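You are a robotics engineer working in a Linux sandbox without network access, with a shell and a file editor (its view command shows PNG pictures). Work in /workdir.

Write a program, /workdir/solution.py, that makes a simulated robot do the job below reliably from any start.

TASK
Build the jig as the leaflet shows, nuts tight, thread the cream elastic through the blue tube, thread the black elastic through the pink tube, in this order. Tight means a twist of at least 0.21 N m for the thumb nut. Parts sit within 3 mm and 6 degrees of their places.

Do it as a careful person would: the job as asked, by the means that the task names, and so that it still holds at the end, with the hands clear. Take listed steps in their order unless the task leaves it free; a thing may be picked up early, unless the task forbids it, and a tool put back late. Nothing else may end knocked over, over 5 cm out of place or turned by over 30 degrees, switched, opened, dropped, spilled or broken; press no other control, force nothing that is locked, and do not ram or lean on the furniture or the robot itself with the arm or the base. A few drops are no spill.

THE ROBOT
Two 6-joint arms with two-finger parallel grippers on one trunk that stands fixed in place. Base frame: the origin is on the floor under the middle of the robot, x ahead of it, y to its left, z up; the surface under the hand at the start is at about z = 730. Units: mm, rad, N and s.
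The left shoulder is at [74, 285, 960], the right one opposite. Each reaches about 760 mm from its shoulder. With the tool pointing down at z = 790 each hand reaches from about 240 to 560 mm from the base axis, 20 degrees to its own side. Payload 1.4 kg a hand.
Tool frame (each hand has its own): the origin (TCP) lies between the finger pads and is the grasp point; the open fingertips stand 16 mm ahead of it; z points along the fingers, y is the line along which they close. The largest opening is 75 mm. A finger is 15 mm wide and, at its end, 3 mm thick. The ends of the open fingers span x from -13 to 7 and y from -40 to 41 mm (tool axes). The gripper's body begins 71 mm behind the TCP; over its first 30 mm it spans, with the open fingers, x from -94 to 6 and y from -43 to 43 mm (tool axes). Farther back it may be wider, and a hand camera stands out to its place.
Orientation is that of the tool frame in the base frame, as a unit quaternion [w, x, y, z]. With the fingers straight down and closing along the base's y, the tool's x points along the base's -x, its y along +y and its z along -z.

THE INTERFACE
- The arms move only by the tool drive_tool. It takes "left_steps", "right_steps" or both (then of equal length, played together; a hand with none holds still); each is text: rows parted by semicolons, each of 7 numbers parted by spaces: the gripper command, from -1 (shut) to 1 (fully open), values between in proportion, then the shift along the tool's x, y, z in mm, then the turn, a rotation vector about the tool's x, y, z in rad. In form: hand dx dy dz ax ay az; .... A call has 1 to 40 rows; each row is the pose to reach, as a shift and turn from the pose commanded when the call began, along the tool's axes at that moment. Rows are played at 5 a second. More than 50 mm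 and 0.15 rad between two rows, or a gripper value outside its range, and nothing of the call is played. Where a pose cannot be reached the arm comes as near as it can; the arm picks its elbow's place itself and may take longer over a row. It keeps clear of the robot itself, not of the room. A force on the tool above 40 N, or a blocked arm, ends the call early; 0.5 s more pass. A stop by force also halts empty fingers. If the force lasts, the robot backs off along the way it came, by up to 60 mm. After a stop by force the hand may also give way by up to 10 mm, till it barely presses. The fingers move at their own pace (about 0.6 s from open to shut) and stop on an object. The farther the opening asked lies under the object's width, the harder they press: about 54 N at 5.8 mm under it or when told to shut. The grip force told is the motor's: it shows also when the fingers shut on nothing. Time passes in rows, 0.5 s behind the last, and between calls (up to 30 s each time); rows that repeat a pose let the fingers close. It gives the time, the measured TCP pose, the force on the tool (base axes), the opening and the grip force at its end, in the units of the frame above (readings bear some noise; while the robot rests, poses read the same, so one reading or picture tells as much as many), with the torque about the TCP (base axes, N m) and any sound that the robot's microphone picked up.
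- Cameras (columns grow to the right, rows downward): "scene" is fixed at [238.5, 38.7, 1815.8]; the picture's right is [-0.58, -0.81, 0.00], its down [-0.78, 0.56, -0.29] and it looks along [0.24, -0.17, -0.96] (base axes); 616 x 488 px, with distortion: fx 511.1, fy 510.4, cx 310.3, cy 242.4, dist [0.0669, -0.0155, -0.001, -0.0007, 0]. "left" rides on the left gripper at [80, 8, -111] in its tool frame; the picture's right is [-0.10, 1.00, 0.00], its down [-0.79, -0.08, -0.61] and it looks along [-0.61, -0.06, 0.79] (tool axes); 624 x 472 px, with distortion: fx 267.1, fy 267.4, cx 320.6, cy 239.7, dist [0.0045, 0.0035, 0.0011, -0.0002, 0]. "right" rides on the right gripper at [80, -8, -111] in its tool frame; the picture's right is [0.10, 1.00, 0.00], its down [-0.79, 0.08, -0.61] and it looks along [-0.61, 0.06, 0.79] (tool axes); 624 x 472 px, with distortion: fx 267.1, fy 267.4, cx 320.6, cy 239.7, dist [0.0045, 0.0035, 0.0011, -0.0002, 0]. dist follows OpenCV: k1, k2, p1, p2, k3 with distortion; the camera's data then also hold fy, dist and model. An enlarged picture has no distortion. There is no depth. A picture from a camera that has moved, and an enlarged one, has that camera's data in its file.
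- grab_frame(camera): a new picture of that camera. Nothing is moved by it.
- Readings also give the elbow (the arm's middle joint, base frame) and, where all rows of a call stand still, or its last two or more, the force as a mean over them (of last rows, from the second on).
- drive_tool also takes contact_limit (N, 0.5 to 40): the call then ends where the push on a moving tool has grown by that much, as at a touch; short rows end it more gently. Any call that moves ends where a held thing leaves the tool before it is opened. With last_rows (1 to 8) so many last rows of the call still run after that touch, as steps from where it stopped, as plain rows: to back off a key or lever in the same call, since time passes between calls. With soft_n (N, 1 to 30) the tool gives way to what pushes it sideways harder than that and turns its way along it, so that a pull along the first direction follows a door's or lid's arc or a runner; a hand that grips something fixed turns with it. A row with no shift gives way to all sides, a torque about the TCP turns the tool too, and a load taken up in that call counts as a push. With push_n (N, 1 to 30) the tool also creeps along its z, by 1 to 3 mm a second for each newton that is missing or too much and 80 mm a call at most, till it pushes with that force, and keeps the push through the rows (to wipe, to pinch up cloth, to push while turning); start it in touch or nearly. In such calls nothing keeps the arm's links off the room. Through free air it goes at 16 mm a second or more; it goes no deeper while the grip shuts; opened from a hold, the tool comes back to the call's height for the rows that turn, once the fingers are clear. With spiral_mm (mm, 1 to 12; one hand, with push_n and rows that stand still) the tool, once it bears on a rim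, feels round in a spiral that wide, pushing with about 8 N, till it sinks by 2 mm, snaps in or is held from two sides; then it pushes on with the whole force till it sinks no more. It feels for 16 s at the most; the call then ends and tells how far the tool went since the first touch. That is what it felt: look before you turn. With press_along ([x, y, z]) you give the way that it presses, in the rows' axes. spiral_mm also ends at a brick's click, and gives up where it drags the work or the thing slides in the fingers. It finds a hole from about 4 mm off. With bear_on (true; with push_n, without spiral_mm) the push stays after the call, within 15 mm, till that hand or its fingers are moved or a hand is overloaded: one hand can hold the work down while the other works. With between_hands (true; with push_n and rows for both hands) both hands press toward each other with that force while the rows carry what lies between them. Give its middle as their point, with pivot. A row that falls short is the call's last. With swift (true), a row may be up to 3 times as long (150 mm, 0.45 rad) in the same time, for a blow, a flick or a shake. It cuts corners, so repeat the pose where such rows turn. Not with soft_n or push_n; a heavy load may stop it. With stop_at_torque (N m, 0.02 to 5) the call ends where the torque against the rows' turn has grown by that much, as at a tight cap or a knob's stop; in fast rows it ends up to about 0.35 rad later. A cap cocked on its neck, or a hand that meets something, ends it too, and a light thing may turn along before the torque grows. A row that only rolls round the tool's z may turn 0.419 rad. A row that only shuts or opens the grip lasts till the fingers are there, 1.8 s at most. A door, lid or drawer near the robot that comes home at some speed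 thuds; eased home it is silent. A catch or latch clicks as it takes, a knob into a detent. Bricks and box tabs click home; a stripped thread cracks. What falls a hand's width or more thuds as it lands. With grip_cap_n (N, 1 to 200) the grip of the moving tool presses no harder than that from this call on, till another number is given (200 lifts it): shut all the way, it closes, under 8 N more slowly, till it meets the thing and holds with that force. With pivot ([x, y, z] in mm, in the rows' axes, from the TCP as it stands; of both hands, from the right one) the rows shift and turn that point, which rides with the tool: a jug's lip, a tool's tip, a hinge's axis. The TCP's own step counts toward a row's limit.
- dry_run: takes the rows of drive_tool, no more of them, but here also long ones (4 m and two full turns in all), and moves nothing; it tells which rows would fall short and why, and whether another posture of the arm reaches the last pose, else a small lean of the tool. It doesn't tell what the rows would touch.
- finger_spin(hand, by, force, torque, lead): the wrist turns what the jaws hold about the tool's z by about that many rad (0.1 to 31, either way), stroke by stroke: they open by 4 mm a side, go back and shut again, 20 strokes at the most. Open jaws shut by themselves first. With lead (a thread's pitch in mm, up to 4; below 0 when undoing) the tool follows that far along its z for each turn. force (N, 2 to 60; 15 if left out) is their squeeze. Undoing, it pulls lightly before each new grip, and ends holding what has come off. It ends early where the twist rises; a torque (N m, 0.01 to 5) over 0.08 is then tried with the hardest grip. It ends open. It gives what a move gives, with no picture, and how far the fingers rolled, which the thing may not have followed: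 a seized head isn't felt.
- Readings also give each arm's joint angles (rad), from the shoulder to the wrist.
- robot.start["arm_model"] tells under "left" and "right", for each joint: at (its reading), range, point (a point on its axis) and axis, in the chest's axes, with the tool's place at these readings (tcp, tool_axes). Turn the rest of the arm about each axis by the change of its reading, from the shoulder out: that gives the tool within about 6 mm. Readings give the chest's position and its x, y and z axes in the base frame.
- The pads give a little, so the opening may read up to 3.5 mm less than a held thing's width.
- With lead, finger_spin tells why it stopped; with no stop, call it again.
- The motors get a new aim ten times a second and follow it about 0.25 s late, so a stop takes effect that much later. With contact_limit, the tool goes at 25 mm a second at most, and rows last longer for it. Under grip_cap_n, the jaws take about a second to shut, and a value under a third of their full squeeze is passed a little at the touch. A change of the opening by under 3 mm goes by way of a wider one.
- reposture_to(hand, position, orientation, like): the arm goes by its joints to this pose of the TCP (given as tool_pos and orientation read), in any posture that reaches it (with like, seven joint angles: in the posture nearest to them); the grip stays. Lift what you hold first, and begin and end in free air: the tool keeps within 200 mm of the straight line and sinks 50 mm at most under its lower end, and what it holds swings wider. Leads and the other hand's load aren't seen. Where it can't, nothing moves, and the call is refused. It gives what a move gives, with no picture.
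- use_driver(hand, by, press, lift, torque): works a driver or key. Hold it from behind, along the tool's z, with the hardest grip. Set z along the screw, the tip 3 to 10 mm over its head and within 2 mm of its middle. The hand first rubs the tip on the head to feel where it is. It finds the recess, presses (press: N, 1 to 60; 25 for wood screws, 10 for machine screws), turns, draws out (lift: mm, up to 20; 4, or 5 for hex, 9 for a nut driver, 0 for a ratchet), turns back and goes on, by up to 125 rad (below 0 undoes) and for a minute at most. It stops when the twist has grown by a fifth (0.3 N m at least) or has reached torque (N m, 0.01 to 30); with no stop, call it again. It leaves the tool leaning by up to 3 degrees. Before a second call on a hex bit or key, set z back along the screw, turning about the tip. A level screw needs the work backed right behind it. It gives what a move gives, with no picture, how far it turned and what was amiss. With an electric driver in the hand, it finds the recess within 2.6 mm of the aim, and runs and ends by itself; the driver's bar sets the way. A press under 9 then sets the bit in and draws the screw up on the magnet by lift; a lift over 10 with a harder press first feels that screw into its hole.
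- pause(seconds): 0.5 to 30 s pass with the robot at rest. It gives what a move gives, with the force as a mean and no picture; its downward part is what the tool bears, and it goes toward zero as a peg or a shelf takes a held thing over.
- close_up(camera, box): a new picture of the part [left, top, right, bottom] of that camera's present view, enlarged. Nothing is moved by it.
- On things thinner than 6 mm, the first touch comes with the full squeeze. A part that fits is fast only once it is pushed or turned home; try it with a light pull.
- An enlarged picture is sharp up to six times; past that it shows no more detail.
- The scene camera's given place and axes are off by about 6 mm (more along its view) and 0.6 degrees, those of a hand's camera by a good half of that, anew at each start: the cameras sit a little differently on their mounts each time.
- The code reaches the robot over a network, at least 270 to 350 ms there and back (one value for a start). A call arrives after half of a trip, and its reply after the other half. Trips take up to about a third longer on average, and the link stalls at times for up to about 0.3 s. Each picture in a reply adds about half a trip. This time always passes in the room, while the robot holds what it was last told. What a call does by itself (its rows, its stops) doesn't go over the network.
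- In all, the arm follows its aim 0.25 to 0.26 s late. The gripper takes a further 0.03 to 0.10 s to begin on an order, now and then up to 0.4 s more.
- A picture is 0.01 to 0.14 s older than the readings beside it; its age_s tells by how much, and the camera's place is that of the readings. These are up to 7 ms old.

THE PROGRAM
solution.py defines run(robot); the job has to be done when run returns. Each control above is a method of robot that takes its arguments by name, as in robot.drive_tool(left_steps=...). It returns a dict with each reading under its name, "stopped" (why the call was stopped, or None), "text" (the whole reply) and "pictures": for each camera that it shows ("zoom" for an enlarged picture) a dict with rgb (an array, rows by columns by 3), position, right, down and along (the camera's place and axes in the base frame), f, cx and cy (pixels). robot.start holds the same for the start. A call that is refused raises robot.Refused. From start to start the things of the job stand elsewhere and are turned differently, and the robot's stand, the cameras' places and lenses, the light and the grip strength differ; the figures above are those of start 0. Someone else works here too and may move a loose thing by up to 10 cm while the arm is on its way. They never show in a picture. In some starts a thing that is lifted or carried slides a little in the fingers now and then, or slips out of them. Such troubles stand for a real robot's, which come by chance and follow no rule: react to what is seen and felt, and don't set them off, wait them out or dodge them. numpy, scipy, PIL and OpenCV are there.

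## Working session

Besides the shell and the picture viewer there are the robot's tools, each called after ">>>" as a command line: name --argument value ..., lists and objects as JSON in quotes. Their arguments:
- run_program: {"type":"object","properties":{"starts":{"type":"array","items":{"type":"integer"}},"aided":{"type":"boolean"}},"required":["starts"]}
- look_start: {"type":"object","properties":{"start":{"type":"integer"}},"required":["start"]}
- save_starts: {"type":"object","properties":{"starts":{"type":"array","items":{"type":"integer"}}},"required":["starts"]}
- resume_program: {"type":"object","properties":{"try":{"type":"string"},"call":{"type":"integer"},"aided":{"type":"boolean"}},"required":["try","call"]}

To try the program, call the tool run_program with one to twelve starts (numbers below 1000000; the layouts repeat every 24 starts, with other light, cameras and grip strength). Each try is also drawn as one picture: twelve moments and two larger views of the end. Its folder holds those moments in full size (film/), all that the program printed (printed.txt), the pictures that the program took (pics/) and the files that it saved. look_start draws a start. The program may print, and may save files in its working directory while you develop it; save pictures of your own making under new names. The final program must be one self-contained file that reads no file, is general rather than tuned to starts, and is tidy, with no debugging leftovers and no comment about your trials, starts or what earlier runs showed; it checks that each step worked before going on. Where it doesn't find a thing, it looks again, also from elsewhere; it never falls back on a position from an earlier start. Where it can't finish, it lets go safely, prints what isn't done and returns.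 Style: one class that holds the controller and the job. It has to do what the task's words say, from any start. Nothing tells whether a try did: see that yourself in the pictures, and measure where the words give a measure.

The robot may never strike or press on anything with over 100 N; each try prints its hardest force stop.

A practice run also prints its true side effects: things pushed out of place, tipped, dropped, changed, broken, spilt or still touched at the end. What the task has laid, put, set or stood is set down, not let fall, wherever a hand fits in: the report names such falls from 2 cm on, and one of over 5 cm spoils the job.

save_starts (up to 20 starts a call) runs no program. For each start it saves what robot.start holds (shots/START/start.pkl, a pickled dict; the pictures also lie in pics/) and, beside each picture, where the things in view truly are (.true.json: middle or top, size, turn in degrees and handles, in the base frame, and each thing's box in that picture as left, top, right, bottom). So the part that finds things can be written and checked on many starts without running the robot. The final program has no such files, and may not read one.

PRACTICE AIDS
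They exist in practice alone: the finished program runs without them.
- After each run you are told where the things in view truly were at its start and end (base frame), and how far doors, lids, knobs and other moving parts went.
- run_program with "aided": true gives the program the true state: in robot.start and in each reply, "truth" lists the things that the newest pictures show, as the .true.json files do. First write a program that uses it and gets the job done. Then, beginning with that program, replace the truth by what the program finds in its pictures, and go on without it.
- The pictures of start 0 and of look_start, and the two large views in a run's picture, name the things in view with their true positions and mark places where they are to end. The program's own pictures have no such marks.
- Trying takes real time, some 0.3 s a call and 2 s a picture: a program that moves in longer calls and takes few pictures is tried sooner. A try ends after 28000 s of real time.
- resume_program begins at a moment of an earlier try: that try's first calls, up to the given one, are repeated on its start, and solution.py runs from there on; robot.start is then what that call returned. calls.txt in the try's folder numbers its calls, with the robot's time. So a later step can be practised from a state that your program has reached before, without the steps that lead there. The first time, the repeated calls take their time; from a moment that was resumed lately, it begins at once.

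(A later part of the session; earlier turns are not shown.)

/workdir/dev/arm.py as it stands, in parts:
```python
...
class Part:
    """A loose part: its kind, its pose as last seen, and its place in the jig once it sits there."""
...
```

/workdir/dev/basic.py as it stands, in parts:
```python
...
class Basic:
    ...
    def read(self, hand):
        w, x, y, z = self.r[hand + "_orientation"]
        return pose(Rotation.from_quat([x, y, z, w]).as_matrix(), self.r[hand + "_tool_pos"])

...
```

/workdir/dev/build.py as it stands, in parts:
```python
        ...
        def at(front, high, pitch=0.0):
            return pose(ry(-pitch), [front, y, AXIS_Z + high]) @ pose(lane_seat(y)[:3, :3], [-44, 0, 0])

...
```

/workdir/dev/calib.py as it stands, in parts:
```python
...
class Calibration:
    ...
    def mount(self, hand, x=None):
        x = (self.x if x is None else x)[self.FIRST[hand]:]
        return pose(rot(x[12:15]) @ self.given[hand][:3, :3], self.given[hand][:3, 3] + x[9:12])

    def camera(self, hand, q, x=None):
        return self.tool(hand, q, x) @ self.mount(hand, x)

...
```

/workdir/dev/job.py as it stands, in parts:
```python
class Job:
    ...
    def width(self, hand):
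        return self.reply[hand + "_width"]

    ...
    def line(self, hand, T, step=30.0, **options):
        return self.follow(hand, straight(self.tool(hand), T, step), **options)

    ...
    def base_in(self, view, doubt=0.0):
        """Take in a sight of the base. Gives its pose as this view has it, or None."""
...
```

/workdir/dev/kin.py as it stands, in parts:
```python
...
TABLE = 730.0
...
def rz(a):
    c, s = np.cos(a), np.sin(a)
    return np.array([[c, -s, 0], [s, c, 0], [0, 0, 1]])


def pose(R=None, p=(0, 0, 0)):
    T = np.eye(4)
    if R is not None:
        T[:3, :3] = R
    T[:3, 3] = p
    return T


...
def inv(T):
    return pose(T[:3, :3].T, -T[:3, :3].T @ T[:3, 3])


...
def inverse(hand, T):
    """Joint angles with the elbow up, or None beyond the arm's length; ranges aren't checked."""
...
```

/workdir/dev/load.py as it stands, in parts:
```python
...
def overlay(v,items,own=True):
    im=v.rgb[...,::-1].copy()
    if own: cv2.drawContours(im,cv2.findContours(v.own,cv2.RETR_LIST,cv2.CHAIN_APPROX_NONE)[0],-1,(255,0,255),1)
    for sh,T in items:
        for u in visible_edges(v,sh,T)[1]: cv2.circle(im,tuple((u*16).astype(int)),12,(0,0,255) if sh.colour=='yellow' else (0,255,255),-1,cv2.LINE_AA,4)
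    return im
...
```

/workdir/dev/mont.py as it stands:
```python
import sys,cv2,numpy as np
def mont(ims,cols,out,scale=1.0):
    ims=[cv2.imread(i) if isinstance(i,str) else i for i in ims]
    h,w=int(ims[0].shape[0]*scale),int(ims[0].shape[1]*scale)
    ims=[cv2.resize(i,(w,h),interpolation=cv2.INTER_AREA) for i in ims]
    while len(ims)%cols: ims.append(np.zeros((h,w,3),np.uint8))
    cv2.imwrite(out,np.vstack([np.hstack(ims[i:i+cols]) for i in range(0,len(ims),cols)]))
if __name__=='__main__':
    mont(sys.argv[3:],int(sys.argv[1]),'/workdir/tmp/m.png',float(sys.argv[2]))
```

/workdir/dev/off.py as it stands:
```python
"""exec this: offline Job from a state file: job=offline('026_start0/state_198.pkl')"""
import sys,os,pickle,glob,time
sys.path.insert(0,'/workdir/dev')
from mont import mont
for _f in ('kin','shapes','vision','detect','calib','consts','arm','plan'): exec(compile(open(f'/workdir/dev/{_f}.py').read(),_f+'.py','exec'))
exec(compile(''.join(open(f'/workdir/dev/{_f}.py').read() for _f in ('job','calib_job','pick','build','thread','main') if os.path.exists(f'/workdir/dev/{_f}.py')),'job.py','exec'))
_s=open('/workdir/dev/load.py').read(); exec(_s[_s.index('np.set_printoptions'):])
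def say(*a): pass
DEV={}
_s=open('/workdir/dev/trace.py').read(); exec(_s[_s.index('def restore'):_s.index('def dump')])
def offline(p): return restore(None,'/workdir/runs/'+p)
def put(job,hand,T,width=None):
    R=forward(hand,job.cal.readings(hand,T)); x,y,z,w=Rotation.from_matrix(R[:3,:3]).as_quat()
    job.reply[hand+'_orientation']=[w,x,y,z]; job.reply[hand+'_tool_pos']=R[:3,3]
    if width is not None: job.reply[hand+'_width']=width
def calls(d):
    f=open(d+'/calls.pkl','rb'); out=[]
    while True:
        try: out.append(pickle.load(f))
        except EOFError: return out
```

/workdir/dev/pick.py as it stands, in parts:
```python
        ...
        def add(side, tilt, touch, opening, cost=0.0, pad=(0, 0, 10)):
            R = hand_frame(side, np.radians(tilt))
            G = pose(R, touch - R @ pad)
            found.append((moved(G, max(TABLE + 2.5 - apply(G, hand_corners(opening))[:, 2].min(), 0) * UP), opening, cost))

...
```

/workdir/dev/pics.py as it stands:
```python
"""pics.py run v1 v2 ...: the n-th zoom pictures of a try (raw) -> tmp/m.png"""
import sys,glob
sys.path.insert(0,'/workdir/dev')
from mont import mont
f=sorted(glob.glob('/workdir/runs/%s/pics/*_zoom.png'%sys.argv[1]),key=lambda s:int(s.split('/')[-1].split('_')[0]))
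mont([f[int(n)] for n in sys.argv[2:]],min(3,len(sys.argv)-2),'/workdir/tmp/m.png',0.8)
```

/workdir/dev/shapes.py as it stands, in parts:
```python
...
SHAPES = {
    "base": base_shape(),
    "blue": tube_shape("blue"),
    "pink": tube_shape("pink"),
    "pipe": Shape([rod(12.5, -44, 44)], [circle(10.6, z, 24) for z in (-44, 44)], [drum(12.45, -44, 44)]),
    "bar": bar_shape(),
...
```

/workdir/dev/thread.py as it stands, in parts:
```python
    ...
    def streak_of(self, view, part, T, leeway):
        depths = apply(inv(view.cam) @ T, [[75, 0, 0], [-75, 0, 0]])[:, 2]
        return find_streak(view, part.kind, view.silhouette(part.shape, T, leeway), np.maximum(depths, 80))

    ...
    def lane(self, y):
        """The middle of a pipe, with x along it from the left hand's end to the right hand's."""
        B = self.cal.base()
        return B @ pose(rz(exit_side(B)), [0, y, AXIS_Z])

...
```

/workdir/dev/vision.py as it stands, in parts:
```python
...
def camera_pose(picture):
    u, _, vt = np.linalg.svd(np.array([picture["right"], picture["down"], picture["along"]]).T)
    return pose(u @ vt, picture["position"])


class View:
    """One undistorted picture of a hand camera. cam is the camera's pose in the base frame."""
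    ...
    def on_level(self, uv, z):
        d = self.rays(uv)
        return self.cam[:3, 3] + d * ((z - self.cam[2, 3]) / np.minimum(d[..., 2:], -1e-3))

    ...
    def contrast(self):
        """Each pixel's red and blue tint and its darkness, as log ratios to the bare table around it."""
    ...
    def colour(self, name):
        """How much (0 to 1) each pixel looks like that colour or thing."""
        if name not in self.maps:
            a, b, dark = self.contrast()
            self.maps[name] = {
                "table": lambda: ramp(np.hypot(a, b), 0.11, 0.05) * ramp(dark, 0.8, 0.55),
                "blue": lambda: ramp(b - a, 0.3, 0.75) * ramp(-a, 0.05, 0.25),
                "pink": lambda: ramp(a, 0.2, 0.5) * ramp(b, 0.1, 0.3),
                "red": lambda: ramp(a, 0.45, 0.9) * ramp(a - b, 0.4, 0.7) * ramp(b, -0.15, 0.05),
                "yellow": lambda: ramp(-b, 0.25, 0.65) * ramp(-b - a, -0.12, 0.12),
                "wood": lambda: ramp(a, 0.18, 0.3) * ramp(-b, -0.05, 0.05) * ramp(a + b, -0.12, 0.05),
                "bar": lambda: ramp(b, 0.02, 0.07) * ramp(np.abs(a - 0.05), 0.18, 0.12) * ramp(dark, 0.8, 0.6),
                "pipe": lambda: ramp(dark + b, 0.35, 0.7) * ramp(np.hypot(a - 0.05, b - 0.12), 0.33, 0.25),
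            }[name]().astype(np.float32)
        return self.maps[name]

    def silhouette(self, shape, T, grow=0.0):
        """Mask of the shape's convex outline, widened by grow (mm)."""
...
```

View /workdir/tmp/m.png

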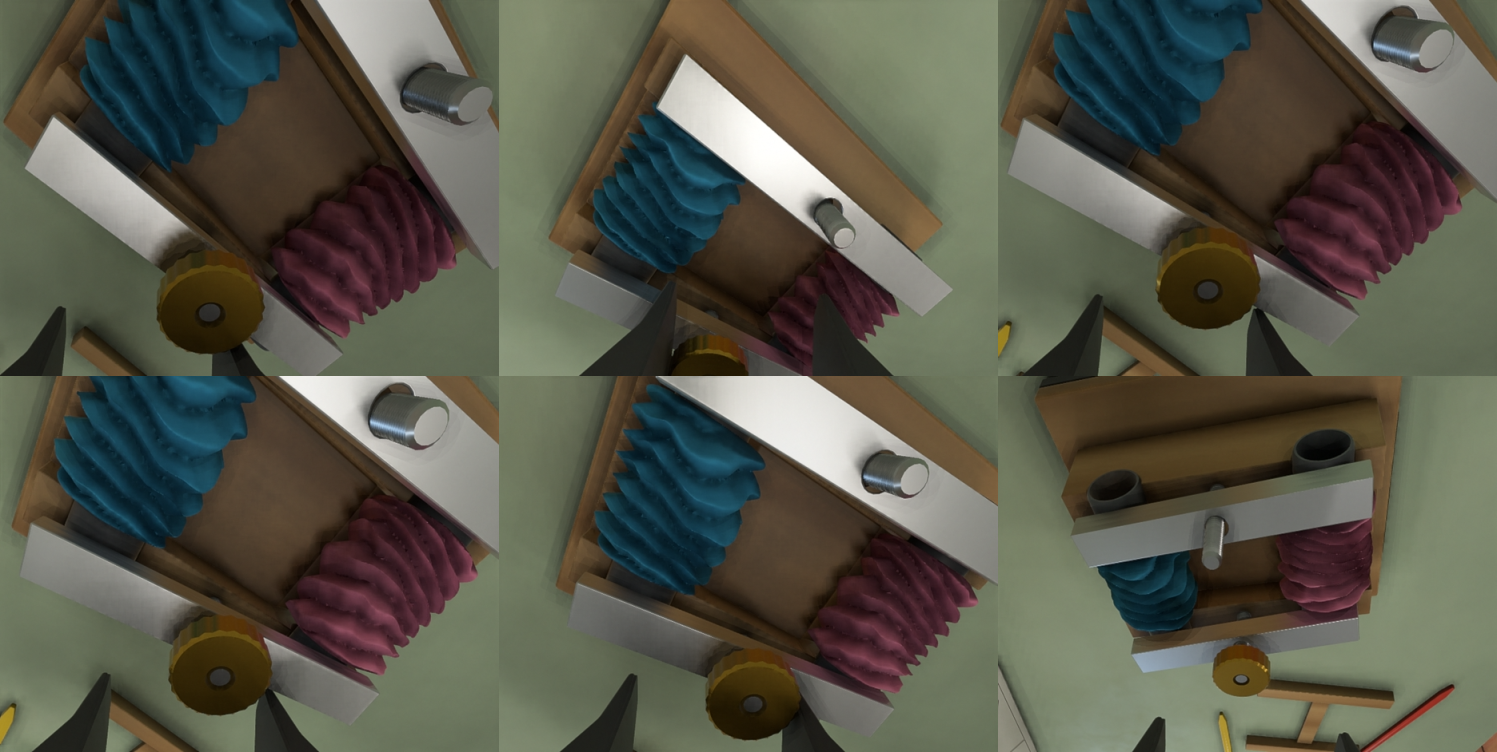

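```bash
cd /workdir; sed -n '/CHECKPOINT screw_nut 401/,$p' runs/030_start1/log.txt | cut -c1-170 | grep -v -E "travel|viewpoint|look left|base_in" | head -70
```

```text
1088.6 #401   CHECKPOINT screw_nut 401
1088.6 #401   thread red -45.00
1088.6 #401    park right
1096.4 #402    calibrate left
1160.8 #418    calibrate -> 1.96
1160.8 #418    find_tips left
1170.6 #420    feed red -45.00
1170.6 #420     park right
1174.1 #421     take_bodkin red -0.68
1174.1 #421      spot_bodkin left red
1174.1 #421       scan left 0.00 0.00
1186.1 #427       scan -> (v104,v105,v106)
1186.1 #427       map_table (v104,v105,v106)
1186.1 #427      spot_bodkin -> red@402,121
1186.1 #427      measure_bodkin left red@402,121
1192.4 #429       bodkin [402.0 123.5 734.6|z 0.00 -0.00 1.00] [-85.7  -0.1] misfit 0.00 slimmer 0.41
1197.4 #431       bodkin [401.6 122.9 734.3|z 0.00 -0.03 1.00] [-83.8  -1.6] misfit 0.12 slimmer 3.45
1197.4 #431      measure_bodkin -> v108
1197.4 #431      bodkin_grasp left red@402,124 v108 ((-63,0),(-66,1),(-60,1)) (-0.68) (0,-0.15,0.15)
1197.4 #431      bodkin_grasp -> ([396.1 191.1 745.3|z 0.06 -0.63 -0.78],26.00)
1197.4 #431      pinch left red@402,124 ([396.1 191.1 745.3|z 0.06 -0.63 -0.78],26.00)
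1204.7 #433       pinch [-0.1  0.3 -6.4 -0.   4.8  0.3] misfit 0.39
1204.7 #433       close_on left red@403,124 [396.2 189.8 745.3|z 0.06 -0.63 -0.78] [ 0.  0. 30.]
1214.1 #436        fingers left 0 -> 6.40
1216.6 #437        line left [396.2 189.8 775.3|z 0.06 -0.63 -0.78] off [ 3.2 -0.4  2.2] 0.7deg F [-0.4  0.1 -1.4] w 6.40 -> True
1216.6 #437       close_on -> True
1216.6 #437      pinch -> True
1216.6 #437     take_bodkin -> red@403,124
1216.6 #437     aim_bodkin red@403,124 -45.00
1219.7 #438      watch_bodkin red@403,124 -45.00 [-148.2 -5.5 9.4|z 0.00 0.00 1.00] list5 (1.30,0.55) 1
1219.7 #438       lane_view -45.00 [[ -63.2   -5.9    9. ]
 [-163.2   -5.4    9.4]] 1.30
1224.2 #440        look right v110 zoom 2.0 cpu 0.0
1224.2 #440       lane_view -> v110
1224.2 #440       lane_view -45.00 [[ -63.2   -5.9    9. ]
 [-163.2   -5.4    9.4]] 0.55
1230.2 #442        look right v111 zoom 2.2 cpu 0.0
1230.2 #442       lane_view -> v111
1230.2 #442     !! aim_bodkin the cream elastic's bodkin couldn't be aimed at the pipe
1230.2 #442    !! feed the cream elastic's bodkin couldn't be aimed at the pipe
1230.2 #442   !! thread the cream elastic's bodkin couldn't be aimed at the pipe
the cream elastic's bodkin couldn't be aimed at the pipe
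1230.2 #442   free_hands
1234.9 #443    line left [452.4 39.1 851.8|z -0.04 -0.69 -0.72] off [ 1.4 -1.6 -0.1] 0.3deg F [-0.7  0.8 -0.7] w 6.40 -> True
1234.9 #443    put_down left
1234.9 #443     free_spot left red@403,124 [402.5 123.8 726.1|z 0.01 -0.08 1.00]
1234.9 #443     !! free_spot no free place for the cream elastic's bodkin
1234.9 #443    !! put_down no free place for the cream elastic's bodkin
no free place for the cream elastic's bodkin
1234.9 #443   thread red -45.00
1234.9 #443    feed red -45.00
1234.9 #443     park right
1239.0 #444     take_bodkin red -0.68
1239.0 #444      measure_bodkin left red@403,124
1245.4 #446      spot_bodkin left red
1245.4 #446       scan left 0.00 0.00
1260.5 #452       scan -> (v113,v114,v115)
1260.5 #452       scan left -0.15 25.00
1274.8 #458       scan -> (v116,v117,v118)
1274.8 #458       scan left 0.15 50.00
1290.6 #464       scan -> (v119,v120,v121)
1290.6 #464       map_table (v119,v120,v121)
1290.6 #464      spot_bodkin -> red@546,364
1290.6 #464      measure_bodkin left red@546,364
1299.1 #466      spot_bodkin left red
1299.1 #466       scan left 0.00 0.00
1315.3 #472       scan -> (v123,v124,v125)
1315.3 #472       scan left -0.15 25.00
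1329.7 #478       scan -> (v126,v127,v128)
1329.7 #478       scan left 0.15 50.00
```

```bash
cd /workdir; cat dev/detect.py
```

```text
# ---------------------------------------------------------------- finding things

TIP = np.array([6.8, 1.5, 13.5])


def find_fingertips(view, opening):
    """The point midway between the open fingertips in the camera's frame, or None."""
    light = view.log.mean(2)
    to_camera = inv(view.mount)
    rays = []
    for s in (-1, 1):
        tip = TIP * [1, s, 1] + [0, s * opening / 2, 0]
        at, beside = view.pixels(apply(to_camera, [tip, tip + [0, 1, 0]]))
        scale = np.linalg.norm(beside - at)
        across = (beside - at) / scale
        v, u = np.mgrid[:view.size[1], :view.size[0]]
        x, y = ((u - at[0]) * d[0] / scale + (v - at[1]) * d[1] / scale for d in (across, across[::-1] * [1, -1]))
        near = (np.abs(x) < 16) & (np.abs(y) < 14)
        low, high = np.percentile(light[near], [5, 75])
        dark = near & (light < np.log(0.5 * np.exp(low) + 0.5 * np.exp(high)))
        count, label = cv2.connectedComponents(dark.astype(np.uint8))
        root = label[dark & (y < -12)]
        if high - low < 0.5 or not len(root):
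            return None
        finger = label == np.bincount(root).argmax()
        top = np.sort(y[finger])[-3:].mean()
        cap, neck = finger & (y > top - 1.2), finger & (np.abs(y - top + 4) < 0.5)
        if not neck.any() or not 4 < np.ptp(x[neck]) < 9 or np.ptp(x[cap]) > 5.5:
            return None
        uv = at + scale * (x[cap].mean() * across + top * across[::-1] * [1, -1])
        rays.append(np.r_[(uv - view.centre) / view.f, 1.0])
    gap = to_camera[:3, 1] * (opening + 2 * TIP[1])
    depth = np.linalg.lstsq(np.column_stack([-rays[0], rays[1]]), gap, rcond=None)[0]
    return (depth[0] * rays[0] + depth[1] * rays[1]) / 2


LYING = ry(np.pi / 2)
LOOKS = {"blue": "blue", "pink": "pink", "nut": "yellow", "pipe": "pipe", "bar": "bar", "red": "red",
         "yellow": "yellow"}
REST = {"blue": [(np.eye(3), 24), (LYING, 22)], "pink": [(np.eye(3), 24), (LYING, 22)],
        "pipe": [(np.eye(3), 44), (LYING, 12.5)], "nut": [(np.eye(3), 8), (rx(np.pi), 8)],
        "bar": [(np.eye(3), 6), (rx(np.pi / 2), 8)]}
ON_TABLE = [8, 8, 0.7, 0.01, 0.01, 0.01]


def blobs(view, colour, least):
    """Masks of the patches of a colour that cover at least so many square mm."""
    mask = ((view.colour(colour) > 0.5) & (view.own == 0)).astype(np.uint8)
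    mask = cv2.morphologyEx(mask, cv2.MORPH_CLOSE, np.ones((3, 3), np.uint8))
    count, label, stats, middle = cv2.connectedComponentsWithStats(mask)
    for i in range(1, count):
        spot = view.on_level(middle[i], TABLE + 10)
        depth = apply(inv(view.cam), spot)[2]
        if 120 < spot[0] < 830 and abs(spot[1]) < 850 and stats[i, 4] * (depth / view.f) ** 2 > least:
            yield label == i, middle[i]


def long_axis(points):
    """Azimuth along which the points spread most."""
    v = np.linalg.eigh(np.cov(points[:, :2].T))[1][:, 1]
    return np.arctan2(v[1], v[0])


def colour_match(view, kind, T, others=()):
    """How much more of the part's colour lies inside its outline than around it; the table's share there."""
    shape, free = SHAPES[kind], view.own == 0
    behind = np.zeros_like(free)
    for other, place in others:
        if other is SHAPES["base"]:
            behind |= view.silhouette(other, place, 2)
        elif np.linalg.norm(place[:3, 3] - T[:3, 3]) < 150:
            free = free & ~view.silhouette(other, place, 2)
    core = free & view.silhouette(shape, T, -1)
    rim = free & view.silhouette(shape, T, 9) & ~view.silhouette(shape, T, 4)
    if core.sum() < 10 or rim.sum() < 10:
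        return np.nan, 0.0
    colour = view.colour(LOOKS[kind])
    return colour[core].mean() - colour[rim].mean(), np.maximum(view.colour("table"), behind)[rim].mean()


def spread_for(kind, T, place=8.0, height=0.7, turn=0.15, tilt=0.01):
    """Prior spread, in the part's own axes, of a part that rests on something level."""
    upright = np.abs(T[2, :3]) > 0.7
    spin = np.where(upright, turn, tilt)
    if kind not in ("bar", "red", "yellow"):
        spin[2] = 1e-3
    return np.r_[np.where(upright, height, place), spin]


def find_loose(view, kind, others=()):
    """Fits, best first, of what may be a part of this kind resting on the table."""
    shape, found = SHAPES[kind], []
    for mask, middle in blobs(view, LOOKS[kind], 150):
        axis = long_axis(view.on_level(np.argwhere(mask)[:, ::-1], TABLE + 10))
        tries = []
        for R, height in REST[kind]:
            turns = (0, 0.8, 1.6, 2.4) if R is LYING and kind != "pipe" else (0,)
            for turn in turns:
                T = pose(rz(axis + turn) @ R, view.on_level(middle, TABLE + height))
                drawn = view.silhouette(shape, T) & (view.own == 0)
                if (drawn & mask).sum() > 0.3 * (drawn | mask).sum():
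                    tries.append((best_shift(view, shape, T, 14, others, level=True)[1], R[2, 2] > 0.9))
        for T, usual in tries:
            fit = refine([view], shape, T, spread_for(kind, T), 4, others)
            colour, ground = colour_match(view, kind, fit.T, others)
            if fit.score > 0.35 and colour > 0.25 and ground > 0.6 and fit.cover > 0.45:
                fit.score = (fit.score + colour) / 2 - 0.1 * (not usual)
                found.append(fit)
    return sorted(found, key=lambda f: -f.score)


def spot_base(view, shape, yaw, calibrated):
    """Fit of the base, turned by a quarter turn at most from yaw, with no guess of its place; or None."""
    tries = []
    for mask, middle in blobs(view, "wood", 1200 if shape.riders else 3000):
        for turn in yaw + np.arange(-9, 9) * np.pi / 18:
            T = pose(rz(turn), view.on_level(middle, TABLE + 30) - 30 * UP)
            drawn = view.silhouette(shape, T) & (view.own == 0)
            if shape.riders or (drawn & mask).sum() > 0.3 * (drawn | mask).sum():
                tries.append(best_shift(view, shape, T, 70 if shape.riders else 35, (), calibrated))
    best = Fit(None)
    for _, T in sorted(tries, key=lambda t: -t[0])[:4]:
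        best = max(best, find_base(view, shape, T, 1.0, (), calibrated), key=lambda f: f.score)
        if best.score > 0.7:
            break
    return best if best.score > 0.55 and best.cover > 0.6 else None


def front_evidence(view, T, others=()):
    """Above zero where the white FRONT label is on the -y side of the base posed so, below where on +y."""
    total = 0.0
    for s in (-1, 1):
        face = np.array([(x, s * 80.2, z) for x in np.linspace(-58, 58, 59) for z in (13, 15, 17)])
        points, eye = apply(T, face), view.cam[:3, 3]
        uv = view.project(points)
        seen = view.open_at(uv)
        for other, place in others:
            seen &= ~other.hides(apply(inv(place), points), apply(inv(place), eye), -2)
        middle, ends = seen & (np.abs(face[:, 0]) < 29), seen & (np.abs(face[:, 0]) > 38)
        if s * unit(eye - points.mean(0)) @ T[:3, 1] > 0.3 and middle.sum() > 40 and ends.sum() > 20:
            warmth = view.at(view.log[..., 0] - view.log[..., 2], uv)
            total += -s * np.clip((np.median(warmth[ends]) - np.median(warmth[middle])) / 0.15 - 1, -1, 1)
    return total


def find_streak(view, kind, region, depths):
    """The longest narrow patch of a bodkin's colour in the region: its ends' pixels, the slimmer end first,
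    and how much slimmer (mm) that is. None where there is none."""
    scale = view.f / np.mean(depths)
    mask = ((view.colour(kind) > 0.5) & (view.own == 0)).astype(np.uint8)
    mask = cv2.morphologyEx(mask, cv2.MORPH_CLOSE, np.ones((3, 3), np.uint8))
    disc = cv2.getStructuringElement(cv2.MORPH_ELLIPSE, (int(17 * view.f / np.min(depths)) | 1,) * 2)
    mask &= region & ~cv2.dilate(cv2.morphologyEx(mask, cv2.MORPH_OPEN, disc), np.ones((5, 5), np.uint8)).astype(bool)
    count, label, stats, _ = cv2.connectedComponentsWithStats(mask)
    patches = [np.argwhere(label == i)[:, ::-1] / scale for i in range(1, count) if stats[i, 4] > 6 * scale ** 2 + 3]
    narrow = [p for p in patches if len(p) > 50 * scale ** 2 and 0.6 < np.sqrt(np.linalg.eigvalsh(np.cov(p.T))[0]) < 4.5]
    if not narrow:
        return None
    points = max(narrow, key=len)
    for _ in range(2):
        middle, axes = points.mean(0), np.linalg.eigh(np.cov(points.T))[1]
        span = np.ptp((points - middle) @ axes[:, 1]) / 2
        points = np.vstack([p for p in patches if np.abs((p - middle) @ axes[:, 0]).mean() < 4.5
                            and np.abs((p - middle) @ axes[:, 1]).min() < span + 20])
    across, along = ((points - middle) @ axes).T
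    ends = np.array([along.min(), along.max()])
    widths = [np.ptp(across[np.abs(along - end) < 5]) for end in ends]
    pixels = scale * (middle + ends[:, None] * axes[:, 1])
    return pixels[np.argsort(widths)], abs(widths[0] - widths[1])


def fit_bodkin(sightings, guess, spread, pivot=0.0, others=(), doubt=0.3, ends=2):
    """The bodkin's pose from its streaks, given as view and end pixels, and its misfit (mm).

    spread bounds the shift (mm) and the pitch and yaw (rad) about the point pivot on its length,
    doubt the error of each camera's place. Of the tip and the rear, only the first ends count as
    free to be seen; an end that runs out of sight tells only the streak's line.
    """
    tips = np.array([[74.0, 0, 0], [-75.0, 0, 0]])
    spread = np.r_[spread, [doubt] * 3 * len(sightings)]

    def placed(d):
        return guess @ pose(rz(d[4]) @ ry(d[3]), d[:3] + [pivot, 0, 0]) @ pose(None, [-pivot, 0, 0])

    rules = []
    for i, (view, pixels) in enumerate(sightings):
        drawn = view.project(apply(guess, tips))
        pixels = pixels if (pixels[0] - pixels[1]) @ (drawn[0] - drawn[1]) > 0 else pixels[::-1]
        eye, rays = view.cam[:3, 3], [unit(r) for r in view.rays(pixels)]
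        normal = unit(np.cross(*rays))
        for k, (tip, ray, end) in enumerate(zip(tips, rays, pixels)):
            spot = np.linalg.lstsq(np.column_stack([guess[:3, 0], -ray]), eye - guess[:3, 3], rcond=None)[0][0]
            rules.append(([np.clip(spot, -75, 75), 0, 0], i, normal / 0.6))
            beyond = apply(guess, [[spot + np.sign(tip[0]) * 5, 0, 0]])
            hidden = any(s.hides(apply(inv(T), beyond), apply(inv(T), eye), -3)[0] for s, T in others)
            if k < ends and view.open_at(end + 6 * unit(end - pixels[1 - k])) and not hidden:
                rules.append((tip, i, np.cross(normal, ray)))

    def misfit(d):
        T, eyes = placed(d), [view.cam[:3, 3] for view, _ in sightings] + d[5:].reshape(-1, 3)
        return np.r_[[(apply(T, point) - eyes[i]) @ weight for point, i, weight in rules], d / spread]

    found = least_squares(misfit, np.zeros(len(spread)), loss="soft_l1", f_scale=2.0, x_scale=spread)
    return placed(found.x), 0.6 * np.abs(found.fun[:len(rules)]).max()
```

```bash
cd /workdir; python3 dev/pics.py 030_start1 107 108 109 110 111 112
```

```text
(no output)
```

View /workdir/tmp/m.png

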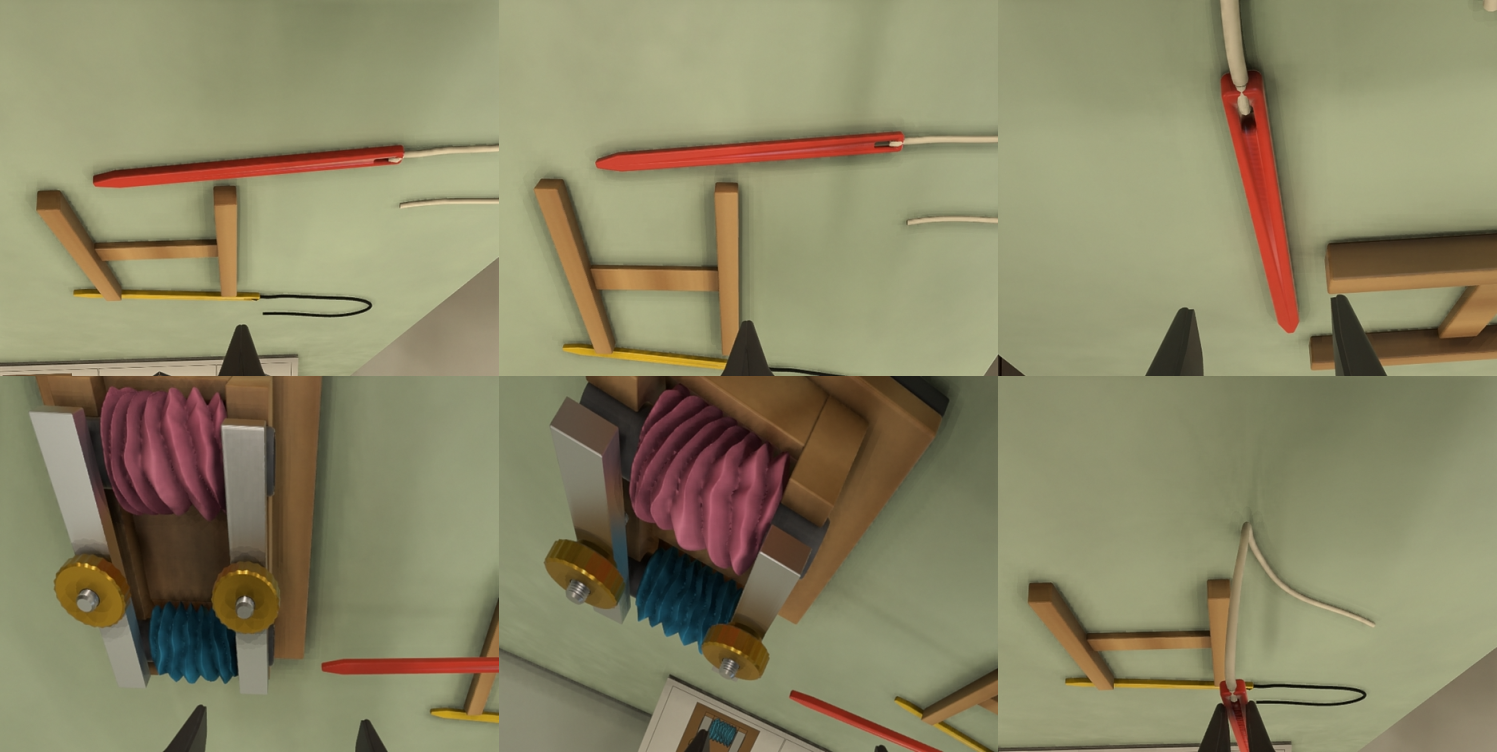

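```bash
cd /workdir; cat dev/load.py | tail -25; cat runs/030_start1/pics/$(ls runs/030_start1/pics | grep zoom.json | tail -1) | head -c 900; cat >> dev/off.py <<'E'
import json
def picview(job,run,n,hand='right',width=None):
    f=sorted(glob.glob('/workdir/runs/%s/pics/*_zoom.png'%run),key=lambda s:int(s.split('/')[-1].split('_')[0]))[n]
    p=json.load(open(f[:-4]+'.json')); p['rgb']=cv2.imread(f)[...,::-1].copy()
    q=inverse(hand,camera_pose(p)@inv(job.cal.given[hand]))
    return View(p,hand,q,job.width(hand) if width is None else width,job.cal.mount(hand),job.cal.camera(hand,q),job.tint[hand])
E
```

```text
def rd(r,h):
    w,x,y,z=r[h+'_orientation']; return pose(Rotation.from_quat([x,y,z,w]).as_matrix(),r[h+'_tool_pos'])
def mounts(d):
    _s=pickle.load(open('/workdir/shots/%s/start.pkl'%d.split('start')[-1],'rb'))
    return {h:inv(rd(_s,h))@camera_pose(_s['pictures'][h]) for h in SIDE}
def loadcal(d):
    cal=Calibration(mounts(d)); cal.x,cal.P=pickle.load(open(d+'/cal.pkl','rb')); return cal
def mkview(s,cal,table=None):
    h=s['cam']; q=inverse(h,camera_pose(s['pic'])@inv(cal.given[h]))
    return View(s['pic'],h,q,s['read'][h+'_width'],cal.mount(h),cal.camera(h,q),table)
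def overlay(v,items,own=True):
    im=v.rgb[...,::-1].copy()
    if own: cv2.drawContours(im,cv2.findContours(v.own,cv2.RETR_LIST,cv2.CHAIN_APPROX_NONE)[0],-1,(255,0,255),1)
    for sh,T in items:
        for u in visible_edges(v,sh,T)[1]: cv2.circle(im,tuple((u*16).astype(int)),12,(0,0,255) if sh.colour=='yellow' else (0,255,255),-1,cv2.LINE_AA,4)
    return im
def truthT(t): return pose(rz(np.radians(t['yaw'])),[*t['centre'][:2],730 if t['name']=='jig base' else t['centre'][2]])
def rundir(x):
    if x.startswith('s'): return sorted(glob.glob('/workdir/runs/*_start%s'%x[1:])+glob.glob('/workdir/runs/*_start%s_*'%x[1:]))[-1]
    return sorted(glob.glob('/workdir/runs/'+x[1:]+'*'))[-1]
def loadview(d,n):
    s=pickle.load(open('%s/views/%d.pkl'%(d,n),'rb'))
    v=View(dict(rgb=cv2.imdecode(s['png'],1),f=s['f'],cx=s['centre'][0],cy=s['centre'][1]),s['hand'],s['joints'],s['width'],s['mount'],s['cam'],s['table'])
    v.fits,v.truth,v.width,v.things=s['fits'],s['truth'],s['width'],[(SHAPES[k],T) for k,T in s['things']]
    return v
{"position": [287.3, 273.8, 1096.9], "right": [0.2863, 0.958, 0.0172], "down": [0.7117, -0.2246, 0.6657], "along": [0.6416, -0.1784, -0.746], "f": 268.5, "cx": 319.9, "cy": 239.8, "age_s": 0.022}
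```

```bash
cd /workdir; cat > tmp/a.py <<'E'
exec(open('/workdir/dev/off.py').read())
job=offline('030_start1/state_401.pkl')
C=calls('/workdir/runs/030_start1')
print([ (r['clock'],r['right_width']) for n,kw,r,st in C if 1215<r['clock']<1232])
ims=[]
for n in (110,111):
    v=picview(job,'030_start1',n,width=54)
    b=job.base_in(v,0.3)
    L=job.lane(-45); g=pose(rz(-0.005),[-148.2,-5.5,9.4])
    reg=v.silhouette(SHAPES['red'],L@g,28)
    im=overlay(v,[(SHAPES['red'],L@g)]); im[v.colour('red')>0.5]=(255,0,0); cv2.drawContours(im,cv2.findContours(reg.astype(np.uint8),cv2.RETR_LIST,cv2.CHAIN_APPROX_NONE)[0],-1,(255,255,255),1); ims.append(im)
    print(job.streak_of(v,Part('red',g),L@g,28))
mont(ims,2,'/workdir/tmp/m.png')
E
python3 tmp/a.py
```

```text
[(1216.6, 53.7), (1219.7, 53.7), (1224.2, 53.7), (1230.2, 53.7)]
(array([[404.02, 363.59],
       [623.03, 366.44]]), np.float64(1.3904076048144285))
None
```

View /workdir/tmp/m.png

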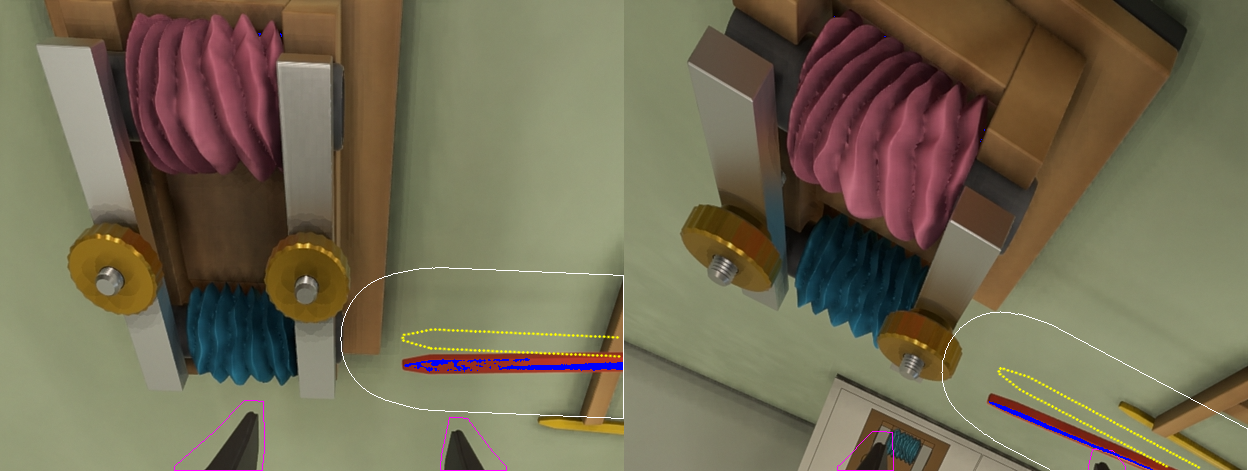

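```bash
cd /workdir; cat > tmp/a.py <<'E'
exec(open('/workdir/dev/off.py').read())
np.set_printoptions(precision=2, suppress=True, linewidth=200)
# scatter of (a,b) of all strongly warm pixels in several pictures of each start
ims=[]
for s in range(12):
    d='030_start%d'%s
    st=sorted(glob.glob('/workdir/runs/%s/state_*.pkl'%d),key=lambda x:int(x.split('_')[-1][:-4]))[-1]
    job=offline(st[len('/workdir/runs/'):])
    im=np.zeros((300,400),np.float32)
    for n in (0,1,2,4,5,6,7,8,9):
        v=picview(job,d,n,width=0)
        a,b,k=v.contrast(); uv=np.argwhere(v.own>=0)[:,::-1]; sp=v.on_level(uv,TABLE).reshape(472,624,3)
        m=(v.own==0)&(sp[...,0]>240)&(sp[...,0]<720)&(np.abs(sp[...,1]+150)<450)
        np.add.at(im,(np.clip(150-b[m]*100,0,299).astype(int),np.clip(100+a[m]*130,0,399).astype(int)),1)
    im=cv2.applyColorMap(np.clip(np.log1p(im)*45,0,255).astype(np.uint8),cv2.COLORMAP_INFERNO)
    for x in np.arange(-0.5,2.1,0.5): cv2.line(im,(int(100+x*130),0),(int(100+x*130),300),(90,90,90),1)
    for y in np.arange(-1,1.1,0.5): cv2.line(im,(0,int(150-y*100)),(400,int(150-y*100)),(90,90,90),1)
    cv2.putText(im,'%d %s'%(s,job.tint['right']),(4,20),0,0.5,(255,255,255),1); ims.append(im)
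mont(ims,4,'/workdir/tmp/m.png')
E
python3 tmp/a.py
```

```text
Traceback (most recent call last):
  File "/workdir/tmp/a.py", line 12, in <module>
    a,b,k=v.contrast(); uv=np.argwhere(v.own>=0)[:,::-1]; sp=v.on_level(uv,TABLE).reshape(472,624,3)
                                                             ~~~~~~~~~~~~~~~~~~~~~~~~~~~~^^^^^^^^^^^
ValueError: cannot reshape array of size 881712 into shape (472,624,3)
```

View /workdir/tmp/m.png

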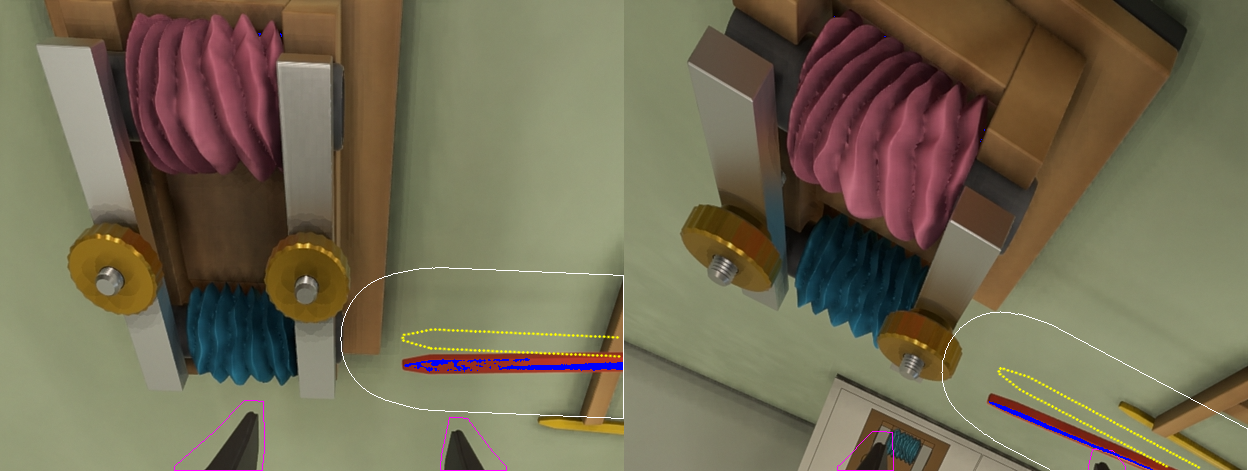

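```bash
cd /workdir; cat > tmp/a.py <<'E'
exec(open('/workdir/dev/off.py').read())
import re
np.set_printoptions(precision=2, suppress=True, linewidth=200)
ims=[]
for s in (1,2,3,4,5,11):
  d='030_start%d'%s
  st=sorted(glob.glob('/workdir/runs/%s/state_*.pkl'%d),key=lambda x:int(x.split('_')[-1][:-4]))[-1]
  job=offline(st[len('/workdir/runs/'):])
  L=open('/workdir/runs/%s/log.txt'%d).read(); L=L[L.index(' thread red'):]
  for hand in ('left','right'):
    im=np.zeros((300,400),np.float32)
    ns=[int(x) for x in re.findall('look %s v(\d+)'%hand,L)]
    if job.tint[hand] is None: job.tint[hand]=picview(job,d,ns[0],hand,width=0).table
    for n in (ns[8:16] if hand=='left' else ns[:6]):
        v=picview(job,d,n,hand,width=30)
        a,b,k=v.contrast(); m=(v.own==0)
        np.add.at(im,(np.clip(150-b[m]*100,0,299).astype(int),np.clip(100+a[m]*130,0,399).astype(int)),1)
    im=cv2.applyColorMap(np.clip(np.log1p(im)*40,0,255).astype(np.uint8),cv2.COLORMAP_INFERNO)
    for x in np.arange(-0.5,2.1,0.5): cv2.line(im,(int(100+x*130),0),(int(100+x*130),300),(90,90,90),1)
    for y in np.arange(-1,1.1,0.5): cv2.line(im,(0,int(150-y*100)),(400,int(150-y*100)),(90,90,90),1)
    cv2.putText(im,'%d %s %s'%(s,hand,job.tint[hand]),(4,20),0,0.5,(255,255,255),1); ims.append(im)
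mont(ims,4,'/workdir/tmp/m.png')
E
python3 tmp/a.py
```

```text
/workdir/tmp/a.py:12: SyntaxWarning: invalid escape sequence '\d'
  ns=[int(x) for x in re.findall('look %s v(\d+)'%hand,L)]
```

View /workdir/tmp/m.png

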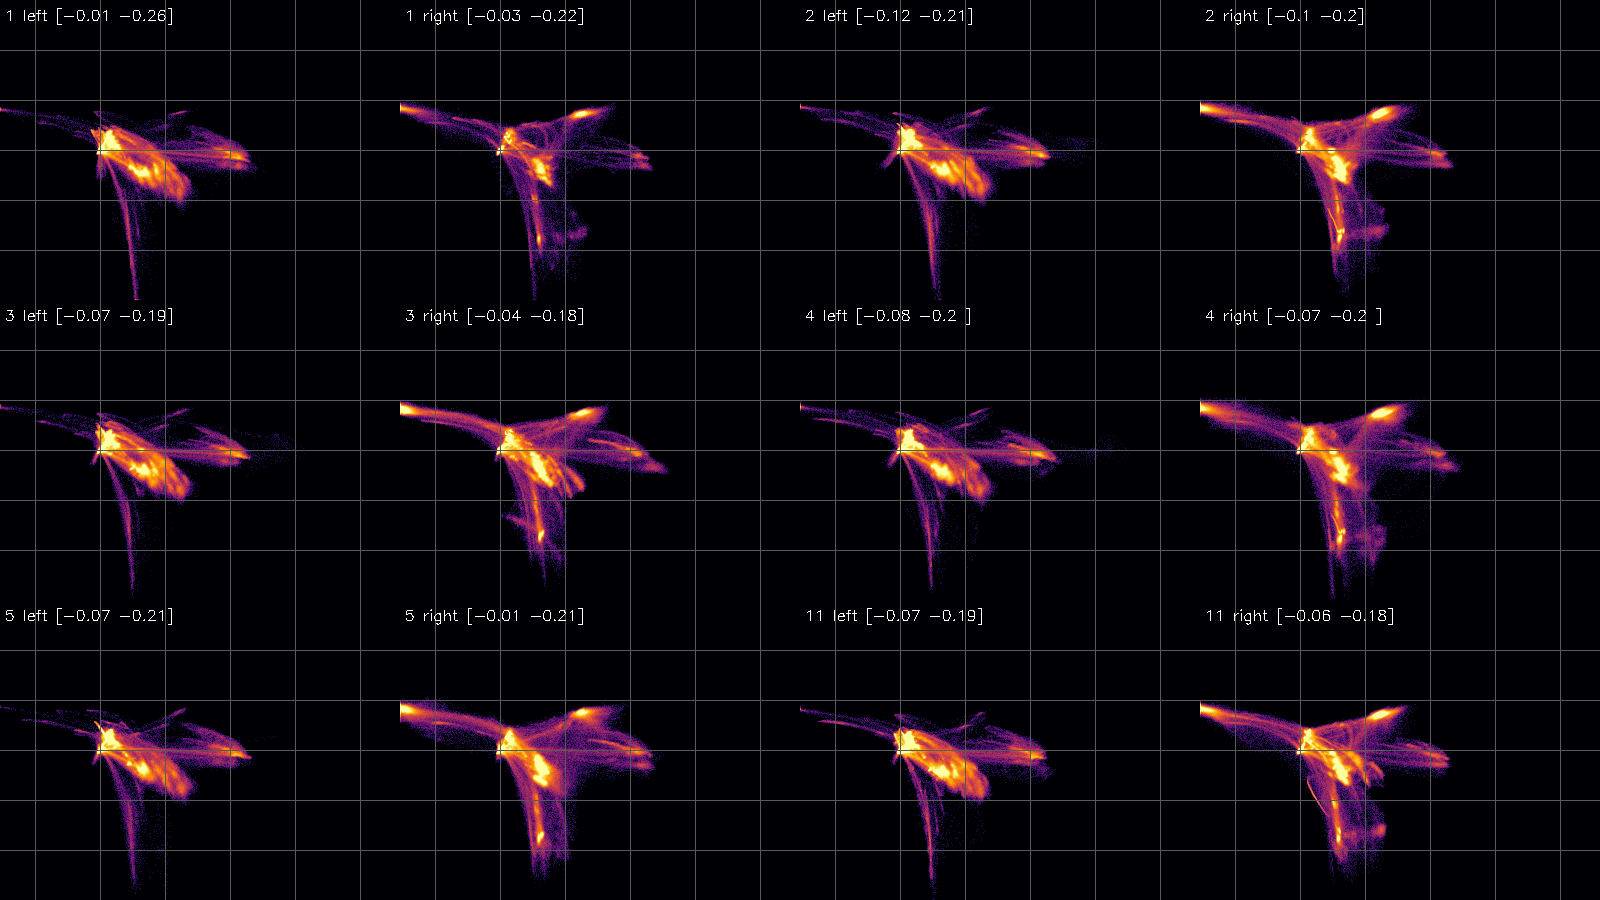

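```bash
cd /workdir; sed -i 's/"red": lambda: ramp(a, 0.45, 0.9) \* ramp(a - b, 0.4, 0.7) \* ramp(b, -0.15, 0.05),/"red": lambda: ramp(a, 0.45, 0.9) * ramp(a - b, 0.4, 0.7) * ramp(b + 0.28 * a, -0.06, 0.06),/' dev/vision.py; grep -n '"red": lambda' dev/vision.py; awk '$1>1130 && $1<1400' runs/030_start5/log.txt | cut -c1-170 | grep -v -E "travel|viewpoint|look left|base_in|lane_view|watch_bodkin" | head -70
```

```text
103:                "red": lambda: ramp(a, 0.45, 0.9) * ramp(a - b, 0.4, 0.7) * ramp(b + 0.28 * a, -0.06, 0.06),
1135.3 #402     pushed [-101.8 0.9 1.7|z -0.01 -0.00 1.00] short -1.31 [-2.   1.9  0.3]
1138.2 #403     pushed [-72.6 0.9 0.6|z -0.01 -0.00 1.00] short -0.42 [-1.9  1.2  0.8]
1141.2 #404     pushed [-45.6 -0.3 0.6|z -0.00 -0.00 1.00] short 0.47 [-2.4  2.3  0.7]
1144.2 #405     pushed [-15.8 -0.9 0.4|z -0.00 0.00 1.00] short -1.30 [-2.3  3.2  1.3]
1147.2 #406     pushed [11.8 -1.1 0.1|z -0.00 0.00 1.00] short -0.99 [-1.7  3.8  0.7]
1149.7 #407     let_go left 22 [-11.3  43.6  45. ]
1151.8 #408      fingers left 22 -> 21.70
1154.0 #409      line left [355.0 -138.1 842.4|z 0.15 -0.62 -0.77] off [ 3.9 -2.6 -1.3] 0.6deg F [ 2.6 -2.4  0.8] w 21.70 -> True
1154.0 #409    park left
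1160.1 #410    draw red@383,-251 -45.00
1163.1 #412       look right v105 zoom 2.3 cpu 0.0
1169.5 #414       look right v106 zoom 2.1 cpu 0.0
1169.5 #414      watch [87.8  0.9 -6.3] [-0.1 -0. ] was [86.9  0.  -7. ] misfit 0.09
1179.5 #416      look right v107 zoom 1.9 cpu 0.0
1179.5 #416     close_on right red@385,-252 [395.9 -295.6 789.8|z -0.02 0.10 -0.99] [0. 0. 2.]
1187.5 #418      fingers right 0 -> 6.80
1189.8 #419      line right [395.9 -295.6 791.8|z -0.02 0.10 -0.99] off [-1.7  1.7 -0.7] 0.5deg F [-0.3  0.1 -1.4] w 6.80 -> True
1189.8 #419     close_on -> True
1195.0 #420     let_go right 26 [ 0.  0. 60.]
1197.3 #421      fingers right 26 -> 26.10
1199.5 #422      line right [439.5 -462.7 807.4|z -0.01 0.10 -1.00] off [ 4.  -2.9 -1.6] 0.9deg F [ 1.1  0.4 -1.4] w 26.10 -> True
1204.5 #424       look right v108 zoom 1.8 cpu 0.0
1211.3 #426       look right v109 zoom 1.6 cpu 0.0
1211.3 #426      watch [258.2   6.  -51.4] [ 0.4 -1.5] was [260.8   0.9 -49.3] misfit 16.49
1211.3 #426     spot_bodkin right red
1211.3 #426      scan right 0.00 0.00
1218.2 #428       look right v110 zoom 1.0 cpu 0.0
1222.7 #430       look right v111 zoom 1.0 cpu 0.0
1227.7 #432       look right v112 zoom 1.0 cpu 0.0
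1232.7 #434       look right v113 zoom 1.0 cpu 0.0
1232.7 #434      scan -> (v110,v111,v112,v113)
1232.7 #434      scan right -0.15 25.00
1238.2 #436       look right v114 zoom 1.0 cpu 0.0
1242.6 #438       look right v115 zoom 1.0 cpu 0.0
1248.0 #440       look right v116 zoom 1.0 cpu 0.0
1252.7 #442       look right v117 zoom 1.0 cpu 0.0
1252.7 #442      scan -> (v114,v115,v116,v117)
1252.7 #442      map_table (v114,v115,v116,v117)
1252.7 #442     spot_bodkin -> red@432,-420
1258.5 #444       look right v118 zoom 1.8 cpu 0.0
1264.3 #446       look right v119 zoom 1.7 cpu 0.0
1264.3 #446      watch [258.3   5.7 -50.7] [ 0.3 -1.2] was [263.5   3.4 -53. ] misfit 16.42
1264.3 #446     spot_bodkin right red
1264.3 #446      scan right 0.00 0.00
1271.3 #448       look right v120 zoom 1.0 cpu 0.0
1275.8 #450       look right v121 zoom 1.0 cpu 0.0
1281.0 #452       look right v122 zoom 1.0 cpu 0.0
1285.8 #454       look right v123 zoom 1.0 cpu 0.0
1285.8 #454      scan -> (v120,v121,v122,v123)
1285.8 #454      scan right -0.15 25.00
1291.4 #456       look right v124 zoom 1.0 cpu 0.0
1296.0 #458       look right v125 zoom 1.0 cpu 0.0
1301.4 #460       look right v126 zoom 1.0 cpu 0.0
1305.9 #462       look right v127 zoom 1.0 cpu 0.0
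1305.9 #462      scan -> (v124,v125,v126,v127)
1305.9 #462      map_table (v124,v125,v126,v127)
1305.9 #462     spot_bodkin -> red@432,-419
1311.5 #464       look right v128 zoom 1.8 cpu 0.0
1317.8 #466       look right v129 zoom 1.6 cpu 0.0
1317.8 #466      watch [258.3   5.4 -49.5] [ 0.2 -0.7] was [262.9   4.6 -53. ] misfit 19.98
1317.8 #466     spot_bodkin right red
1317.8 #466      scan right 0.00 0.00
1324.7 #468       look right v130 zoom 1.0 cpu 0.0
1329.3 #470       look right v131 zoom 1.0 cpu 0.0
1334.3 #472       look right v132 zoom 1.0 cpu 0.0
1338.9 #474       look right v133 zoom 1.0 cpu 0.0
1338.9 #474      scan -> (v130,v131,v132,v133)
1338.9 #474      map_table (v130,v131,v132,v133)
1338.9 #474     spot_bodkin -> red@431,-414
1344.4 #476       look right v134 zoom 1.8 cpu 0.0
```

```bash
cd /workdir; cat > tmp/a.py <<'E'
exec(open('/workdir/dev/off.py').read())
job=offline('030_start5/state_357.pkl')
ims=[]
for n in (105,106,107,108,109,119):
    v=picview(job,'030_start5',n,width=26)
    im=overlay(v,[]); m=(v.colour('red')>0.5).astype(np.uint8); cv2.drawContours(im,cv2.findContours(m,cv2.RETR_LIST,cv2.CHAIN_APPROX_NONE)[0],-1,(255,255,0),1); ims.append(im)
mont(ims,3,'/workdir/tmp/m.png',0.85)
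E
python3 tmp/a.py
```

```text
(no output)
```

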